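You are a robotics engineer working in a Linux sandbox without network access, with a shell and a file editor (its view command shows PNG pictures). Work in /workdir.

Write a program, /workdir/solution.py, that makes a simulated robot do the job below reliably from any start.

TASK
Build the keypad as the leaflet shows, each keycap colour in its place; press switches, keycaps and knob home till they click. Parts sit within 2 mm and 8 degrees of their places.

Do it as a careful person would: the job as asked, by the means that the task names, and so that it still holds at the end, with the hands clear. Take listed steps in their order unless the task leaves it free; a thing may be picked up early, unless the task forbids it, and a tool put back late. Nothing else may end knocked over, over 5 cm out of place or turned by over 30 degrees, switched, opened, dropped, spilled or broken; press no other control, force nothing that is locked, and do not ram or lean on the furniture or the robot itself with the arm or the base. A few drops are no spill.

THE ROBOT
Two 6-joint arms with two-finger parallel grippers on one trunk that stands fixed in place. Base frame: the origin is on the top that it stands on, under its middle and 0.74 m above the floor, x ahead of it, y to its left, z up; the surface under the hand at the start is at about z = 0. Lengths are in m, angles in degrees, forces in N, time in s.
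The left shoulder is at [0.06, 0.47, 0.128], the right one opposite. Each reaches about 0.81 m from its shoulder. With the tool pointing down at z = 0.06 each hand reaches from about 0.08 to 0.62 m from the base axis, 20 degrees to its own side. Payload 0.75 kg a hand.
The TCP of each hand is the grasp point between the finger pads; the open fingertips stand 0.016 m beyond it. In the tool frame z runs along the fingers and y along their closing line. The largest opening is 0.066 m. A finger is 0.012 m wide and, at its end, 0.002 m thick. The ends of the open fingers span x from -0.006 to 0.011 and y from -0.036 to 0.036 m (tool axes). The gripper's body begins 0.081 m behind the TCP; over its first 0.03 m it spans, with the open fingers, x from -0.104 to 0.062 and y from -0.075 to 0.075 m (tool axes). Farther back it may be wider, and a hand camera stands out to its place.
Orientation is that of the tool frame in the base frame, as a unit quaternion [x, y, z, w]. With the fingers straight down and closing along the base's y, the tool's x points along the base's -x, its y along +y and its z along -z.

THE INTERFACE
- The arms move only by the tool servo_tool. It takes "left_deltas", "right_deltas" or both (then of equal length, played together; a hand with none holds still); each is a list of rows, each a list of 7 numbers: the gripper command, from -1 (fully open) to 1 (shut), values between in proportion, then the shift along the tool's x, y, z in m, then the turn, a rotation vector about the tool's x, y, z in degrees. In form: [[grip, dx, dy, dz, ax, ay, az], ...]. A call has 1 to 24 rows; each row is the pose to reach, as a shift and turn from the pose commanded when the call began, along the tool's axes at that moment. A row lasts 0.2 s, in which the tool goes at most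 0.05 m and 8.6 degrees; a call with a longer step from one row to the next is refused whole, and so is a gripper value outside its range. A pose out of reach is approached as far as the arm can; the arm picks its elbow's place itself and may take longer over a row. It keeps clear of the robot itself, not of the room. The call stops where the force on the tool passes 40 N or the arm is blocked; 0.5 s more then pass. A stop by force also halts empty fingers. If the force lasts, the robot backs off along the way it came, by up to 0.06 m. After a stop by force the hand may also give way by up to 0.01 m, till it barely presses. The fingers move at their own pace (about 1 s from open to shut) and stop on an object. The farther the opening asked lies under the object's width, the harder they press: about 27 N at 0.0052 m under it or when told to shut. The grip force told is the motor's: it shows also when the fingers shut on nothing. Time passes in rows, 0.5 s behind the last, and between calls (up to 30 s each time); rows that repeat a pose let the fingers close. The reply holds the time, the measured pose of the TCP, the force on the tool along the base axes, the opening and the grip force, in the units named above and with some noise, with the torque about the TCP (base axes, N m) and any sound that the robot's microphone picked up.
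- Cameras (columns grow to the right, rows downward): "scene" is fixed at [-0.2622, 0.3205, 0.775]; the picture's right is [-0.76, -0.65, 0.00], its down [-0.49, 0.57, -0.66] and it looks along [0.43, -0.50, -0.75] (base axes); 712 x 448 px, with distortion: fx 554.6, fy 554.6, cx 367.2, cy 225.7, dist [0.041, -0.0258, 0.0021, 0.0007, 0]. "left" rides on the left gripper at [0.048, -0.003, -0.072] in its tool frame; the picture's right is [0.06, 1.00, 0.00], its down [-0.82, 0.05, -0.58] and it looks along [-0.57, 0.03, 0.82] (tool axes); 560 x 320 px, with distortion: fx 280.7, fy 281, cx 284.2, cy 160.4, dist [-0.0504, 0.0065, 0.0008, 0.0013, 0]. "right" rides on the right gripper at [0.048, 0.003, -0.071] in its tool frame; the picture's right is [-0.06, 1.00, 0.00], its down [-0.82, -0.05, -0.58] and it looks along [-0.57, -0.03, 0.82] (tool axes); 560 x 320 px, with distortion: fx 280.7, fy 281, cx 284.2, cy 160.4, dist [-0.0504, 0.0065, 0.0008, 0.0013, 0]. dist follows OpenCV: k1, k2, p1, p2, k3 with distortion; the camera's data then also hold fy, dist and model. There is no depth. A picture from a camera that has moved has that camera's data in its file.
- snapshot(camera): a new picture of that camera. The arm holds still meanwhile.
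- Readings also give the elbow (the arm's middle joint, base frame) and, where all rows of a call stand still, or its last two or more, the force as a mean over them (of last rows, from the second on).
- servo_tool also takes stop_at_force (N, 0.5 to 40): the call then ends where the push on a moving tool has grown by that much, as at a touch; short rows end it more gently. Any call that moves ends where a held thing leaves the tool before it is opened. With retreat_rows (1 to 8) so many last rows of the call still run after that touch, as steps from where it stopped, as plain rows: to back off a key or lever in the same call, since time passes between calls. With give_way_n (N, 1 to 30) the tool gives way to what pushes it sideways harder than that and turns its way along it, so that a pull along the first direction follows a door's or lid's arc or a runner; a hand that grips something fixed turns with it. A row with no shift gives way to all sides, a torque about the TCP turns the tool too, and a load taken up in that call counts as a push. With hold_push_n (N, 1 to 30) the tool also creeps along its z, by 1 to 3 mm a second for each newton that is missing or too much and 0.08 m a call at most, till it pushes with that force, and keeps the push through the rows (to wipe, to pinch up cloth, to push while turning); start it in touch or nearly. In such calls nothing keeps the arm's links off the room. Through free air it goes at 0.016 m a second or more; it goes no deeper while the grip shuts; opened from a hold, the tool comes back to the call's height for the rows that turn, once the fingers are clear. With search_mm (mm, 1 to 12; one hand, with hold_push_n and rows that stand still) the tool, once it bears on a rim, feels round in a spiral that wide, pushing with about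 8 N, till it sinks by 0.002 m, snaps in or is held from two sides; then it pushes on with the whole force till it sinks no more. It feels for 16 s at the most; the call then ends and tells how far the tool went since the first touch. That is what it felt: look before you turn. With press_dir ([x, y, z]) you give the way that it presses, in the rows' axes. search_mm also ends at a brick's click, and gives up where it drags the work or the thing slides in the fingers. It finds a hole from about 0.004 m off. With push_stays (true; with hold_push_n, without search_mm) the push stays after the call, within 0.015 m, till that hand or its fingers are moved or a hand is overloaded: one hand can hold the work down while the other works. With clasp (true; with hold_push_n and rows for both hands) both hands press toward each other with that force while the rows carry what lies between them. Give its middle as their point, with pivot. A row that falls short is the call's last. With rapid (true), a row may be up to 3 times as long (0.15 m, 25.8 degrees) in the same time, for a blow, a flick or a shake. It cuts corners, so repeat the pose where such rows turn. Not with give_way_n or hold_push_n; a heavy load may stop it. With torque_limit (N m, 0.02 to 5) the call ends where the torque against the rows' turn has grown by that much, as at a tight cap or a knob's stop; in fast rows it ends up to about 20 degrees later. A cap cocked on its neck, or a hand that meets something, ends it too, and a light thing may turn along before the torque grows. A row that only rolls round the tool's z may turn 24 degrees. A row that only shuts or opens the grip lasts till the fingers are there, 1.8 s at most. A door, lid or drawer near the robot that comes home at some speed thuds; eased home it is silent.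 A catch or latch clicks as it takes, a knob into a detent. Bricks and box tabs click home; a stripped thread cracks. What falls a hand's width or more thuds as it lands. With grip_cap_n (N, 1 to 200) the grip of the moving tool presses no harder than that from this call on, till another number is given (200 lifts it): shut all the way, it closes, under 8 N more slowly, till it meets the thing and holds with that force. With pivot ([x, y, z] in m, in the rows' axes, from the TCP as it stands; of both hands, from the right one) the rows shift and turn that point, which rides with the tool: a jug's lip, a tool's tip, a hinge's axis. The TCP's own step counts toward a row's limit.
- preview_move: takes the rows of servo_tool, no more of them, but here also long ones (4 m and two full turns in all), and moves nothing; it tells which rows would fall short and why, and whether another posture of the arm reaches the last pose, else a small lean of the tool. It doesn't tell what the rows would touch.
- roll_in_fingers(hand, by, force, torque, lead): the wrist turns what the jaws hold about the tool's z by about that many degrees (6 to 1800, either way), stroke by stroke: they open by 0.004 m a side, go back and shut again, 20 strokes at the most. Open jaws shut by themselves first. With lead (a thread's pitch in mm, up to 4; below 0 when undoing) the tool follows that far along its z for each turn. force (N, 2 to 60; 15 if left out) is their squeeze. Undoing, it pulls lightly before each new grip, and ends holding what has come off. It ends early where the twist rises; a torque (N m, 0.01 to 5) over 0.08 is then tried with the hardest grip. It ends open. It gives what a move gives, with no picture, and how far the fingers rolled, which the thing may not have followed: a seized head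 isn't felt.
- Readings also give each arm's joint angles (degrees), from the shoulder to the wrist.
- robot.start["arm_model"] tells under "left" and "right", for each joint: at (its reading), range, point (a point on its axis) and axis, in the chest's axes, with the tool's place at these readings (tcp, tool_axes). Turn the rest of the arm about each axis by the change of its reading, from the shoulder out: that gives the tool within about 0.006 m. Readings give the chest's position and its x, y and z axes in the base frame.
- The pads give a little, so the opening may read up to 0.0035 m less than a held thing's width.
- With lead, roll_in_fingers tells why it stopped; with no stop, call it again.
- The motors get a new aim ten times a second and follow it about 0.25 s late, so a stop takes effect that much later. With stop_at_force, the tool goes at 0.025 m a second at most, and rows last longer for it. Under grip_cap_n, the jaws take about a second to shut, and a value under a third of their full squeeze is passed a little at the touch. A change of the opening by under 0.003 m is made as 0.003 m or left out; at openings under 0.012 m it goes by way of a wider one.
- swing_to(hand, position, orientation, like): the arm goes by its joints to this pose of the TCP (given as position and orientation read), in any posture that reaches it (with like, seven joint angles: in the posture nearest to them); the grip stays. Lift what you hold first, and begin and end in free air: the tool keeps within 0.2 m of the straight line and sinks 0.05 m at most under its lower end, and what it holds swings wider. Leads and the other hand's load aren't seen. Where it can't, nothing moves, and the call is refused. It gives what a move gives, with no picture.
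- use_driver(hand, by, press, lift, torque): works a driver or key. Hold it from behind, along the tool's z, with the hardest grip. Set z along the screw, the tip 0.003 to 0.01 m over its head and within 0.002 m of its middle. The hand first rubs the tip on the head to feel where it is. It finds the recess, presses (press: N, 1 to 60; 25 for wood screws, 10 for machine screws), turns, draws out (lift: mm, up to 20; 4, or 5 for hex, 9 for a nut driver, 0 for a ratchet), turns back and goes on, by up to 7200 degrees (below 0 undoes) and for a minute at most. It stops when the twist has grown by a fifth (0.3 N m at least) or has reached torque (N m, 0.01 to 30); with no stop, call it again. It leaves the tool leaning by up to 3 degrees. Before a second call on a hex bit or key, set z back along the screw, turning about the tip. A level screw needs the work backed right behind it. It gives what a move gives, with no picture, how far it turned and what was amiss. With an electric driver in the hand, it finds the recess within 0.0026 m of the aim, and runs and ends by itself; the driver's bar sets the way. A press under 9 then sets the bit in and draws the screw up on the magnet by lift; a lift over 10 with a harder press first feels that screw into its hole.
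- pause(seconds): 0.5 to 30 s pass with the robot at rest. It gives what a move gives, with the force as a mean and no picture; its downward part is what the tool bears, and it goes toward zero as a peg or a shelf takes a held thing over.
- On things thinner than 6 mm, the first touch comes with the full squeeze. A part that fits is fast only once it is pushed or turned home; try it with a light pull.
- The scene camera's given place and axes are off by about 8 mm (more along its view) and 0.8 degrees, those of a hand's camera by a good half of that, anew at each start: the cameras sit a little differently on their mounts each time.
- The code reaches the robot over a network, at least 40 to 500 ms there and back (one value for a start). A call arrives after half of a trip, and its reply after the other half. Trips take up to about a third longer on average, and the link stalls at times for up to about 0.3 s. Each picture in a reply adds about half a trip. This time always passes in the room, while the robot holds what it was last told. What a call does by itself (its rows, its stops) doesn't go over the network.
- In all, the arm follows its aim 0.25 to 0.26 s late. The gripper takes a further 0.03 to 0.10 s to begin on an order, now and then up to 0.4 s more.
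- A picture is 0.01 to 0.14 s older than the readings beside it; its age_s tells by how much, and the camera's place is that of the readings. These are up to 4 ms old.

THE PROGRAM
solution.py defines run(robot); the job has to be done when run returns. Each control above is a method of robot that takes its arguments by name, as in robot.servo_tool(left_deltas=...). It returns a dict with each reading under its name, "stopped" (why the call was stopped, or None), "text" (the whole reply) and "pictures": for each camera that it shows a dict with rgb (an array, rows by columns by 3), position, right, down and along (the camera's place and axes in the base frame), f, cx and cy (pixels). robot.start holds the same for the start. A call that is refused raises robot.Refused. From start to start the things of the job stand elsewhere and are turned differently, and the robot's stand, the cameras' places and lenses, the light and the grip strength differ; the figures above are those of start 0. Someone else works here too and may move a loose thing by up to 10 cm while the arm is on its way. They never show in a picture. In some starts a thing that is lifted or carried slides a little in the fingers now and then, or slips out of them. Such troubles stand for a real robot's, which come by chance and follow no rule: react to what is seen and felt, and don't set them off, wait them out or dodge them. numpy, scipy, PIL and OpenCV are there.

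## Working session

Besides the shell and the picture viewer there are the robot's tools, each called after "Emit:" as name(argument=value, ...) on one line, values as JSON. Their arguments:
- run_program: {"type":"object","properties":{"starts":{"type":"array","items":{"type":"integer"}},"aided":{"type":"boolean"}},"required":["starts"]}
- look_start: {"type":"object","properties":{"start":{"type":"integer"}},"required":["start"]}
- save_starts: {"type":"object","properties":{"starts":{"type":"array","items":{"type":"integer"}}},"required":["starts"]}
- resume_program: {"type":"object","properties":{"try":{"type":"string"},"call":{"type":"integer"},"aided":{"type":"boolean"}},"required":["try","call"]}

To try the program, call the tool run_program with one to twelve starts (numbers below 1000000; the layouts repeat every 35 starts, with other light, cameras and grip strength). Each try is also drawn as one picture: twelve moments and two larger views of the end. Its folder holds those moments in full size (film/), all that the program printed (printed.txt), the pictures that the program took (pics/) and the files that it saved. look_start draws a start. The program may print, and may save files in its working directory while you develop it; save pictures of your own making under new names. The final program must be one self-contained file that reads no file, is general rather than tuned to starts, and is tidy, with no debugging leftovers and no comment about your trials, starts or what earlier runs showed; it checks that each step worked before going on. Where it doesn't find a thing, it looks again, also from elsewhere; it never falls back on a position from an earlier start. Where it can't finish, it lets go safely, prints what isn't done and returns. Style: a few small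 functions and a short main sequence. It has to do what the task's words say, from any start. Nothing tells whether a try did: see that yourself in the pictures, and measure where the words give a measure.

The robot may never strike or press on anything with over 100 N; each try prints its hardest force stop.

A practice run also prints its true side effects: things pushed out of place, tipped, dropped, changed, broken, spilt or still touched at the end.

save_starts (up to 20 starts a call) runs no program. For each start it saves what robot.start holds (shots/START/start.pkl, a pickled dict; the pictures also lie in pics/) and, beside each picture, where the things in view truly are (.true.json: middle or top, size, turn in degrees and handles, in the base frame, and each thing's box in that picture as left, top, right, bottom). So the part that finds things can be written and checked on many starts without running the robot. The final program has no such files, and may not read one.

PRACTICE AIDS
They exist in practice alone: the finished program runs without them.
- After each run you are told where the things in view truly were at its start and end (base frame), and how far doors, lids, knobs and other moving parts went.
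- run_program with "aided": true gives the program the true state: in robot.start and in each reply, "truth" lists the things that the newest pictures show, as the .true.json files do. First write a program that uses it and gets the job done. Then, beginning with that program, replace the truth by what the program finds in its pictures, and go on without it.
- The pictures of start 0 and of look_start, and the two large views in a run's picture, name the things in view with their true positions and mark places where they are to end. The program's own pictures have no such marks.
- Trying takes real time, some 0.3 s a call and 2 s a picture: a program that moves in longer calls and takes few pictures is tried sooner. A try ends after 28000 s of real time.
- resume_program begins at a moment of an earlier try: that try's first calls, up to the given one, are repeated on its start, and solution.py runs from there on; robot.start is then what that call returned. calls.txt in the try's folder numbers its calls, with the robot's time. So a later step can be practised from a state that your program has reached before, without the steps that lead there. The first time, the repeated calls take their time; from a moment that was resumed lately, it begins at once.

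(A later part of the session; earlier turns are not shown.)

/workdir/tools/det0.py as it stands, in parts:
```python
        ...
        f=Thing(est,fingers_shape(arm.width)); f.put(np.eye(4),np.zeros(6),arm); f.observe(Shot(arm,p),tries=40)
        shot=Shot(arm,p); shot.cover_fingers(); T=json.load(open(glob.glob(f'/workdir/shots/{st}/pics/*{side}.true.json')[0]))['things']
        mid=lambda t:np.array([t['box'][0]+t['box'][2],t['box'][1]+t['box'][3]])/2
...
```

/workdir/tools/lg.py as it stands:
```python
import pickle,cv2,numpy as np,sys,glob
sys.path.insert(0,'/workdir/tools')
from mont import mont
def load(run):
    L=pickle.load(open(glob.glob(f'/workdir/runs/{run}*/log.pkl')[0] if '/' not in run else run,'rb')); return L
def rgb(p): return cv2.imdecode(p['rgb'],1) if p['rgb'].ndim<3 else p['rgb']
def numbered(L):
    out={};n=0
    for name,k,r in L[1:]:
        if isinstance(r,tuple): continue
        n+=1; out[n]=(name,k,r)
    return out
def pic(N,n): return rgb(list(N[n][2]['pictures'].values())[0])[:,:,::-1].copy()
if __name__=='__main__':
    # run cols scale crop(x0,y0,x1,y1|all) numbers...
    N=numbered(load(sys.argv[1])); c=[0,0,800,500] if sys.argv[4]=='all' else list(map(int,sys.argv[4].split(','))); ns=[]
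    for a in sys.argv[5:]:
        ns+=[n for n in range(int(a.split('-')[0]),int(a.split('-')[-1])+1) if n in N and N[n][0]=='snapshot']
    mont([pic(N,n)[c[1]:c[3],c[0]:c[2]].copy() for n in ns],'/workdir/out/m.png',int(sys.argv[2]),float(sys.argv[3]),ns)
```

```bash
cd /workdir; sed -i "s/\['things'\]$/['things']; T=[t for t in T if 'box' in t]/" tools/det0.py; export OMP_NUM_THREADS=1; python tools/det0.py 0 > out/a.txt 2>&1 & python tools/det0.py 1 > out/b.txt 2>&1; wait; cat out/a.txt out/b.txt
```

```text
0 right   FALSE white keycap 0.56 [384.  29.] [ 0.44 -0.23] []
0 right   FALSE blue keycap 0.52 [425.  24.] [ 0.44 -0.19] []
0 right   FALSE white keycap 0.56 [376. 119.] [ 0.54 -0.23] []
0 right   FALSE white keycap 0.54 [321.  51.] [ 0.46 -0.29] []
0 left   FALSE white keycap 0.67 [345. 190.] [0.54 0.14] []
0 left   FALSE white keycap 0.56 [222. 188.] [ 0.54 -0.03] []
0 left   FALSE white keycap 0.74 [225. 145.] [ 0.48 -0.02] []
0 left   FALSE white keycap 0.52 [291. 194.] [0.55 0.07] []
0 left   FALSE white keycap 0.51 [236.  83.] [ 0.4 -0. ] []
0 left   FALSE white keycap 0.51 [355. 178.] [0.52 0.15] []
2 right case 0 0 ([0.276, -0.111, 0.016], -88.0, [488, -7, 574, 22]) 0.4s
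2 right   MISSED red keycap [492, 60, 511, 78]
2 right   MISSED key switch [449, 51, 463, 66]
2 right   MISSED key switch [415, 69, 430, 85]
4 right case 0 0 ([0.245, -0.143, 0.016], -174.0, [416, -9, 490, 33]) 0.4s
4 right   FALSE white keycap 0.66 [436.  10.] [ 0.27 -0.14] []
4 right   FALSE knob 0.52 [324.  83.] [ 0.36 -0.29] yellow keycap
4 right   MISSED red keycap [468, 55, 484, 72]
4 right   MISSED blue keycap [418, 42, 436, 60]
4 right   MISSED purple keycap [326, 114, 340, 128]
4 left case 0 0 ([0.245, -0.143, 0.016], -174.0, [62, -9, 168, 31]) 0.5s
4 left   FALSE white keycap 0.56 [373. 154.] [0.42 0.11] []
4 left   FALSE white keycap 0.65 [245. 200.] [ 0.5  -0.05] []
6 right   FALSE green keycap 0.7 [266. 127.] [ 0.53 -0.42] []
6 right   FALSE red keycap 0.72 [297. 129.] [ 0.54 -0.37] []
6 right   FALSE blue keycap 0.74 [298. 108.] [ 0.5  -0.37] []
6 right   FALSE purple keycap 0.71 [268. 107.] [ 0.5  -0.41] []
6 right   FALSE white keycap 0.51 [285. 105.] [ 0.5  -0.39] []
6 left case 274 (array([0.387, 0.041]), 177) ([0.374, 0.036, 0.016], 178.0, [249, -10, 348, 133]) 0.4s
6 left   FALSE white keycap 0.62 [308.  88.] [0.41 0.06] []
6 left   FALSE white keycap 0.63 [312.  63.] [0.38 0.06] []
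6 left   FALSE white keycap 0.63 [305. 111.] [0.44 0.06] []
6 left   FALSE white keycap 0.64 [271.  59.] [0.38 0.02] []
6 left   FALSE white keycap 0.56 [270.  84.] [0.41 0.02] []
6 left   FALSE white keycap 0.53 [267. 108.] [0.43 0.02] []
6 left   FALSE white keycap 0.78 [272.  25.] [0.35 0.02] []
6 left   FALSE white keycap 0.67 [523.  96.] [0.4 0.3] []
6 left   FALSE white keycap 0.55 [470.  91.] [0.4  0.23] []
8 right case 0 0 ([0.27, -0.119, 0.016], 11.0, [495, -6, 574, 26]) 0.4s
8 right   FALSE blue keycap 0.7 [367. 163.] [ 0.52 -0.27] []
8 right   FALSE red keycap 0.74 [342. 167.] [ 0.52 -0.31] []
8 right   FALSE white keycap 0.7 [307. 184.] [ 0.55 -0.36] []
8 right   FALSE white keycap 0.53 [304. 147.] [ 0.48 -0.36] []
8 right   FALSE white keycap 0.58 [306. 172.] [ 0.53 -0.36] []
8 right   MISSED key switch [524, 66, 543, 85]
10 right case 0 0 ([0.276, -0.117, 0.016], 20.0, [403, -9, 478, 60]) 0.4s
10 right   FALSE white keycap 0.68 [423.   3.] [ 0.3  -0.11] []
10 right   FALSE white keycap 0.51 [460.  17.] [ 0.32 -0.06] []
10 right   MISSED key switch [428, 70, 443, 86]
10 right   MISSED key switch [529, 28, 550, 44]
10 right   MISSED key switch [486, 32, 504, 50]
10 right   MISSED purple keycap [333, 122, 346, 136]
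10 right   MISSED volume knob [493, 77, 519, 98]
10 left case 0 0 ([0.276, -0.117, 0.016], 20.0, [77, -9, 178, 32]) 0.4s
10 left   FALSE white keycap 0.55 [507.  86.] [0.39 0.3 ] []
10 left   FALSE white keycap 0.57 [269. 170.] [0.51 0.05] []
10 left   MISSED purple keycap [63, 122, 78, 128]
12 right case 312 (array([ 0.422, -0.309]), 102) ([0.404, -0.307, 0.016], 102.0, [255, 97, 350, 165]) 0.4s
12 right   FALSE white keycap 0.59 [303. 121.] [ 0.41 -0.31] []
12 right   FALSE white keycap 0.54 [287. 125.] [ 0.41 -0.33] []
12 right   MISSED yellow keycap [436, 100, 454, 116]
12 right   MISSED key switch [444, 41, 461, 53]
12 right   MISSED purple keycap [374, 89, 387, 103]
14 right   FALSE white keycap 0.51 [333. 117.] [ 0.42 -0.42] []
14 right   FALSE white keycap 0.56 [337. 161.] [ 0.49 -0.41] []
14 right   FALSE white keycap 0.6 [339. 174.] [ 0.51 -0.41] []
16 right case 255 (array([ 0.391, -0.162]), 137) ([0.372, -0.15, 0.016], 142.0, [405, -9, 535, 108]) 0.5s
16 right   FALSE white keycap 0.85 [290. 158.] [ 0.55 -0.4 ] []
16 right   FALSE white keycap 0.66 [275. 158.] [ 0.55 -0.42] []
18 left case 0 0 ([0.301, -0.055, 0.016], 99.0, [122, -11, 292, 88]) 0.5s
18 left   FALSE white keycap 0.64 [157.  18.] [ 0.29 -0.12] []
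18 left   FALSE white keycap 0.77 [185.  14.] [ 0.28 -0.09] []
18 left   FALSE white keycap 0.59 [223.  57.] [ 0.32 -0.06] []
18 left   FALSE white keycap 0.7 [213.  10.] [ 0.28 -0.07] []
18 left   FALSE white keycap 0.55 [229. 206.] [ 0.52 -0.06] []
18 left   FALSE white keycap 0.6 [504. 129.] [0.38 0.26] []
18 left   FALSE red keycap 0.64 [544.  24.] [0.27 0.25] red power module
20 right   FALSE green keycap 0.53 [270. 129.] [ 0.54 -0.39] []
20 right   FALSE red keycap 0.7 [305. 127.] [ 0.54 -0.35] []
20 right   FALSE white keycap 0.59 [302. 105.] [ 0.5  -0.35] []
20 right   FALSE white keycap 0.65 [269. 106.] [ 0.5  -0.39] []
20 left case 0 0 ([0.216, -0.04, 0.016], 109.0, [222, -11, 308, 12]) 0.5s
20 left   FALSE white keycap 0.58 [532. 110.] [0.35 0.28] []
20 left   FALSE white keycap 0.72 [192. 171.] [ 0.45 -0.11] []
20 left   FALSE white keycap 0.65 [219. 218.] [ 0.53 -0.08] []
20 left   FALSE white keycap 0.55 [290. 184.] [0.47 0.01] []
22 left   FALSE white keycap 0.52 [148.  86.] [0.47 0.32] []
24 right case 0 0 ([0.289, -0.065, 0.016], 179.0, [471, -7, 556, 28]) 0.4s
24 right   MISSED key switch [524, 86, 544, 100]
24 left case 0 0 ([0.289, -0.065, 0.016], 179.0, [152, -10, 249, 105]) 0.4s
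24 left   FALSE white keycap 0.51 [178.  20.] [ 0.29 -0.09] []
24 left   FALSE blue keycap 0.55 [453. 106.] [0.36 0.2 ] blue timer module
26 right case 264 (array([ 0.316, -0.178]), -80) ([0.307, -0.191, 0.016], -81.0, [335, -10, 451, 71]) 0.4s
26 right   FALSE white keycap 0.66 [388.  11.] [ 0.3  -0.18] []
26 right   FALSE white keycap 0.54 [429.  36.] [ 0.33 -0.12] []
26 right   FALSE white keycap 0.52 [389.  44.] [ 0.34 -0.18] []
26 right   FALSE white keycap 0.51 [409.  40.] [ 0.33 -0.15] []
26 right   FALSE white keycap 0.7 [409.   6.] [ 0.29 -0.16] []
26 right   FALSE white keycap 0.7 [342.  11.] [ 0.29 -0.24] []
26 right   MISSED yellow keycap [521, 68, 541, 85]
26 right   MISSED key switch [419, 77, 434, 93]
26 right   MISSED purple keycap [302, 132, 313, 144]
26 left case 0 0 ([0.307, -0.191, 0.016], -81.0, [-3, -8, 129, 26]) 0.5s
26 left   FALSE white keycap 0.69 [491.  37.] [0.34 0.23] blue timer module
28 right   FALSE white keycap 0.66 [289. 169.] [ 0.52 -0.33] []
28 left   FALSE white keycap 0.54 [542.  39.] [0.34 0.29] []
28 left   FALSE white keycap 0.55 [224. 159.] [ 0.5  -0.03] []
30 right   MISSED key switch [528, 75, 546, 88]
30 right   MISSED green keycap [508, 53, 528, 73]
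32 right   FALSE white keycap 0.58 [298. 177.] [ 0.5  -0.15] []
34 right case 255 (array([ 0.324, -0.227]), -91) ([0.328, -0.227, 0.016], -90.0, [353, -7, 485, 72]) 0.4s
34 right   FALSE white keycap 0.55 [415.  17.] [ 0.31 -0.23] []
34 right   FALSE white keycap 0.52 [458.  16.] [ 0.31 -0.18] []
34 right   FALSE white keycap 0.52 [436.  16.] [ 0.31 -0.2 ] []
34 right   FALSE white keycap 0.52 [428.  52.] [ 0.35 -0.2 ] []
34 right   FALSE white keycap 0.55 [408.  52.] [ 0.35 -0.23] []
34 right   FALSE white keycap 0.52 [448.  51.] [ 0.35 -0.18] []
34 right   FALSE white keycap 0.51 [276. 166.] [ 0.51 -0.41] []
34 right   MISSED key switch [501, 111, 516, 126]
34 right   MISSED key switch [503, 65, 522, 78]
34 left case 296 (array([ 0.323, -0.202]), -91) ([0.328, -0.227, 0.016], -90.0, [-5, 4, 153, 104]) 0.4s
34 left   FALSE white keycap 0.51 [282. 213.] [0.52 0.01] []
34 left   FALSE white keycap 0.66 [535.  51.] [0.29 0.25] []
34 left   MISSED key switch [57, 123, 76, 134]
34 left   MISSED volume knob [177, 48, 207, 78]
Counter({'ok': 86, 'false': 82, 'missed': 26, 't': 10.26598048210144})
1 right   FALSE white keycap 0.66 [376. 188.] [ 0.55 -0.25] []
1 left   FALSE white keycap 0.58 [100.  66.] [0.45 0.26] []
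3 right case 0 0 ([0.288, -0.032, 0.016], -32.0, [450, -8, 558, 64]) 0.4s
7 right   FALSE white keycap 0.56 [348. 124.] [ 0.47 -0.31] []
7 right   FALSE white keycap 0.55 [357. 121.] [ 0.46 -0.3 ] []
7 right   MISSED key switch [497, 23, 517, 42]
7 left case 0 0 ([0.23, -0.033, 0.016], 24.0, [197, -11, 305, 50]) 0.6s
7 left   FALSE white keycap 0.85 [282.   8.] [ 0.27 -0.  ] []
7 left   FALSE white keycap 0.63 [251. 189.] [ 0.49 -0.03] []
7 left   FALSE white keycap 0.62 [181. 161.] [ 0.45 -0.12] []
7 left   FALSE white keycap 0.65 [312. 192.] [0.49 0.05] []
9 right   FALSE white keycap 0.53 [295. 135.] [ 0.48 -0.33] []
9 right   MISSED key switch [480, 15, 500, 32]
9 left   FALSE white keycap 0.53 [206. 183.] [ 0.48 -0.09] []
11 right case 203 (array([ 0.523, -0.291]), 92) ([0.337, -0.03, 0.016], -98.0, [518, -5, 574, 28]) 0.4s
11 right   FALSE white keycap 0.73 [369. 136.] [ 0.5  -0.25] []
11 right   FALSE white keycap 0.72 [342. 137.] [ 0.5  -0.29] []
11 right   FALSE green keycap 0.64 [345. 156.] [ 0.53 -0.29] []
11 right   FALSE white keycap 0.65 [355. 136.] [ 0.5  -0.28] []
11 right   FALSE white keycap 0.6 [304. 114.] [ 0.46 -0.35] []
11 right   FALSE white keycap 0.69 [305. 149.] [ 0.52 -0.35] []
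11 right   FALSE white keycap 0.69 [306. 158.] [ 0.53 -0.35] []
11 left case 0 0 ([0.337, -0.03, 0.016], -98.0, [111, -11, 275, 70]) 0.4s
11 left   FALSE white keycap 0.62 [244.  42.] [0.36 0.  ] []
11 left   FALSE white keycap 0.55 [217.  37.] [ 0.36 -0.02] []
11 left   FALSE white keycap 0.56 [189.  32.] [ 0.36 -0.05] keypad case
13 right case 0 0 ([0.215, -0.334, 0.016], -36.0, [269, -10, 374, 50]) 0.5s
13 right   FALSE white keycap 0.69 [335. 199.] [ 0.52 -0.35] []
13 right   FALSE white keycap 0.85 [320. 200.] [ 0.52 -0.37] []
13 right   FALSE white keycap 0.62 [345. 198.] [ 0.52 -0.34] []
13 right   FALSE white keycap 0.65 [283. 211.] [ 0.54 -0.43] []
13 right   FALSE white keycap 0.7 [282. 199.] [ 0.52 -0.43] []
13 right   FALSE knob 0.53 [301. 203.] [ 0.53 -0.4 ] []
15 right case 316 (array([ 0.39 , -0.205]), 96) ([0.388, -0.211, 0.016], 96.0, [371, -2, 498, 87]) 0.5s
15 right   FALSE white keycap 0.55 [392.  33.] [ 0.38 -0.25] []
15 right   FALSE white keycap 0.54 [413.  30.] [ 0.37 -0.22] []
15 right   FALSE white keycap 0.51 [411.  64.] [ 0.41 -0.22] []
15 right   FALSE white keycap 0.52 [435.  27.] [ 0.37 -0.2 ] []
15 right   FALSE blue keycap 0.79 [288. 155.] [ 0.55 -0.38] []
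15 right   FALSE purple keycap 0.77 [263. 155.] [ 0.54 -0.42] []
15 right   FALSE white keycap 0.67 [274. 155.] [ 0.54 -0.41] []
15 right   FALSE white keycap 0.63 [377. 135.] [ 0.52 -0.25] []
15 left case 0 0 ([0.388, -0.211, 0.016], 96.0, [6, 86, 140, 135]) 0.5s
15 left   FALSE white keycap 0.63 [514. 138.] [0.39 0.28] []
15 left   FALSE white keycap 0.67 [522. 142.] [0.39 0.3 ] []
17 right   FALSE red keycap 0.7 [364. 150.] [ 0.54 -0.37] []
17 right   FALSE white keycap 0.67 [324. 161.] [ 0.55 -0.43] []
17 right   FALSE white keycap 0.73 [378. 149.] [ 0.54 -0.35] []
19 right case 97 (array([ 0.277, -0.139]), 174) ([0.288, -0.123, 0.016], 84.0, [364, -10, 482, 51]) 0.4s
19 right   FALSE white keycap 0.54 [402.  29.] [ 0.32 -0.14] []
19 right   FALSE white keycap 0.58 [383.  27.] [ 0.32 -0.16] []
19 right   MISSED green keycap [328, 97, 342, 111]
19 right   MISSED key switch [521, 85, 537, 97]
19 right   MISSED volume knob [197, 97, 216, 116]
19 left case 0 0 ([0.288, -0.123, 0.016], 84.0, [8, -9, 183, 78]) 0.5s
19 left   FALSE white keycap 0.54 [107.  44.] [ 0.31 -0.15] []
19 left   FALSE white keycap 0.52 [79. 40.] [ 0.31 -0.18] []
19 left   FALSE white keycap 0.51 [50. 37.] [ 0.31 -0.2 ] []
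19 left   FALSE red keycap 0.58 [508.  20.] [0.27 0.23] red power module
19 left   MISSED green keycap [28, 130, 50, 141]
21 right case 0 0 ([0.311, 0.009, 0.016], -92.0, [472, 22, 576, 84]) 0.4s
21 right   MISSED yellow keycap [425, 75, 442, 91]
23 right   FALSE white keycap 0.54 [349. 114.] [ 0.42 -0.28] []
23 right   MISSED key switch [506, 13, 524, 28]
25 right   FALSE white keycap 0.66 [483.  69.] [ 0.43 -0.22] []
27 right case 0 0 ([0.323, -0.204, 0.016], -13.0, [433, -8, 536, 31]) 0.4s
27 right   FALSE white keycap 0.58 [504.   8.] [ 0.38 -0.16] []
27 right   FALSE white keycap 0.62 [407.  92.] [ 0.47 -0.25] []
27 right   FALSE blue keycap 0.56 [422.  93.] [ 0.47 -0.23] []
27 right   FALSE white keycap 0.51 [390.  90.] [ 0.46 -0.27] []
27 right   FALSE white keycap 0.55 [355. 120.] [ 0.5 -0.3] []
27 right   FALSE white keycap 0.51 [338.  63.] [ 0.43 -0.33] []
27 right   FALSE white keycap 0.52 [351.  91.] [ 0.46 -0.31] []
29 left   FALSE white keycap 0.76 [181. 188.] [ 0.49 -0.12] []
29 left   FALSE blue keycap 0.67 [197. 190.] [ 0.49 -0.1 ] []
29 left   FALSE red keycap 0.66 [193. 213.] [ 0.54 -0.11] []
29 left   FALSE white keycap 0.66 [267. 215.] [ 0.53 -0.01] []
29 left   FALSE white keycap 0.57 [177. 155.] [ 0.44 -0.12] []
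29 left   FALSE white keycap 0.52 [237. 191.] [ 0.49 -0.05] []
31 right case 0 0 ([0.281, -0.107, 0.016], -127.0, [289, -11, 428, 57]) 0.4s
31 right   FALSE white keycap 0.57 [372.  32.] [ 0.32 -0.07] []
31 right   FALSE white keycap 0.63 [356.  18.] [ 0.31 -0.09] keypad case
31 right   FALSE white keycap 0.58 [296. 166.] [ 0.51 -0.17] []
31 right   MISSED red keycap [99, 90, 117, 104]
31 right   MISSED blue keycap [99, 117, 117, 133]
31 left case 0 0 ([0.281, -0.107, 0.016], -127.0, [-3, -7, 112, 51]) 0.5s
31 left   FALSE white keycap 0.51 [453.  65.] [0.36 0.27] []
33 left   FALSE white keycap 0.55 [50. 12.] [0.39 0.26] []
33 left   FALSE knob 0.58 [114.  73.] [0.44 0.31] []
Counter({'false': 66, 'ok': 63, 'missed': 10, 't': 8.557971239089966})
```

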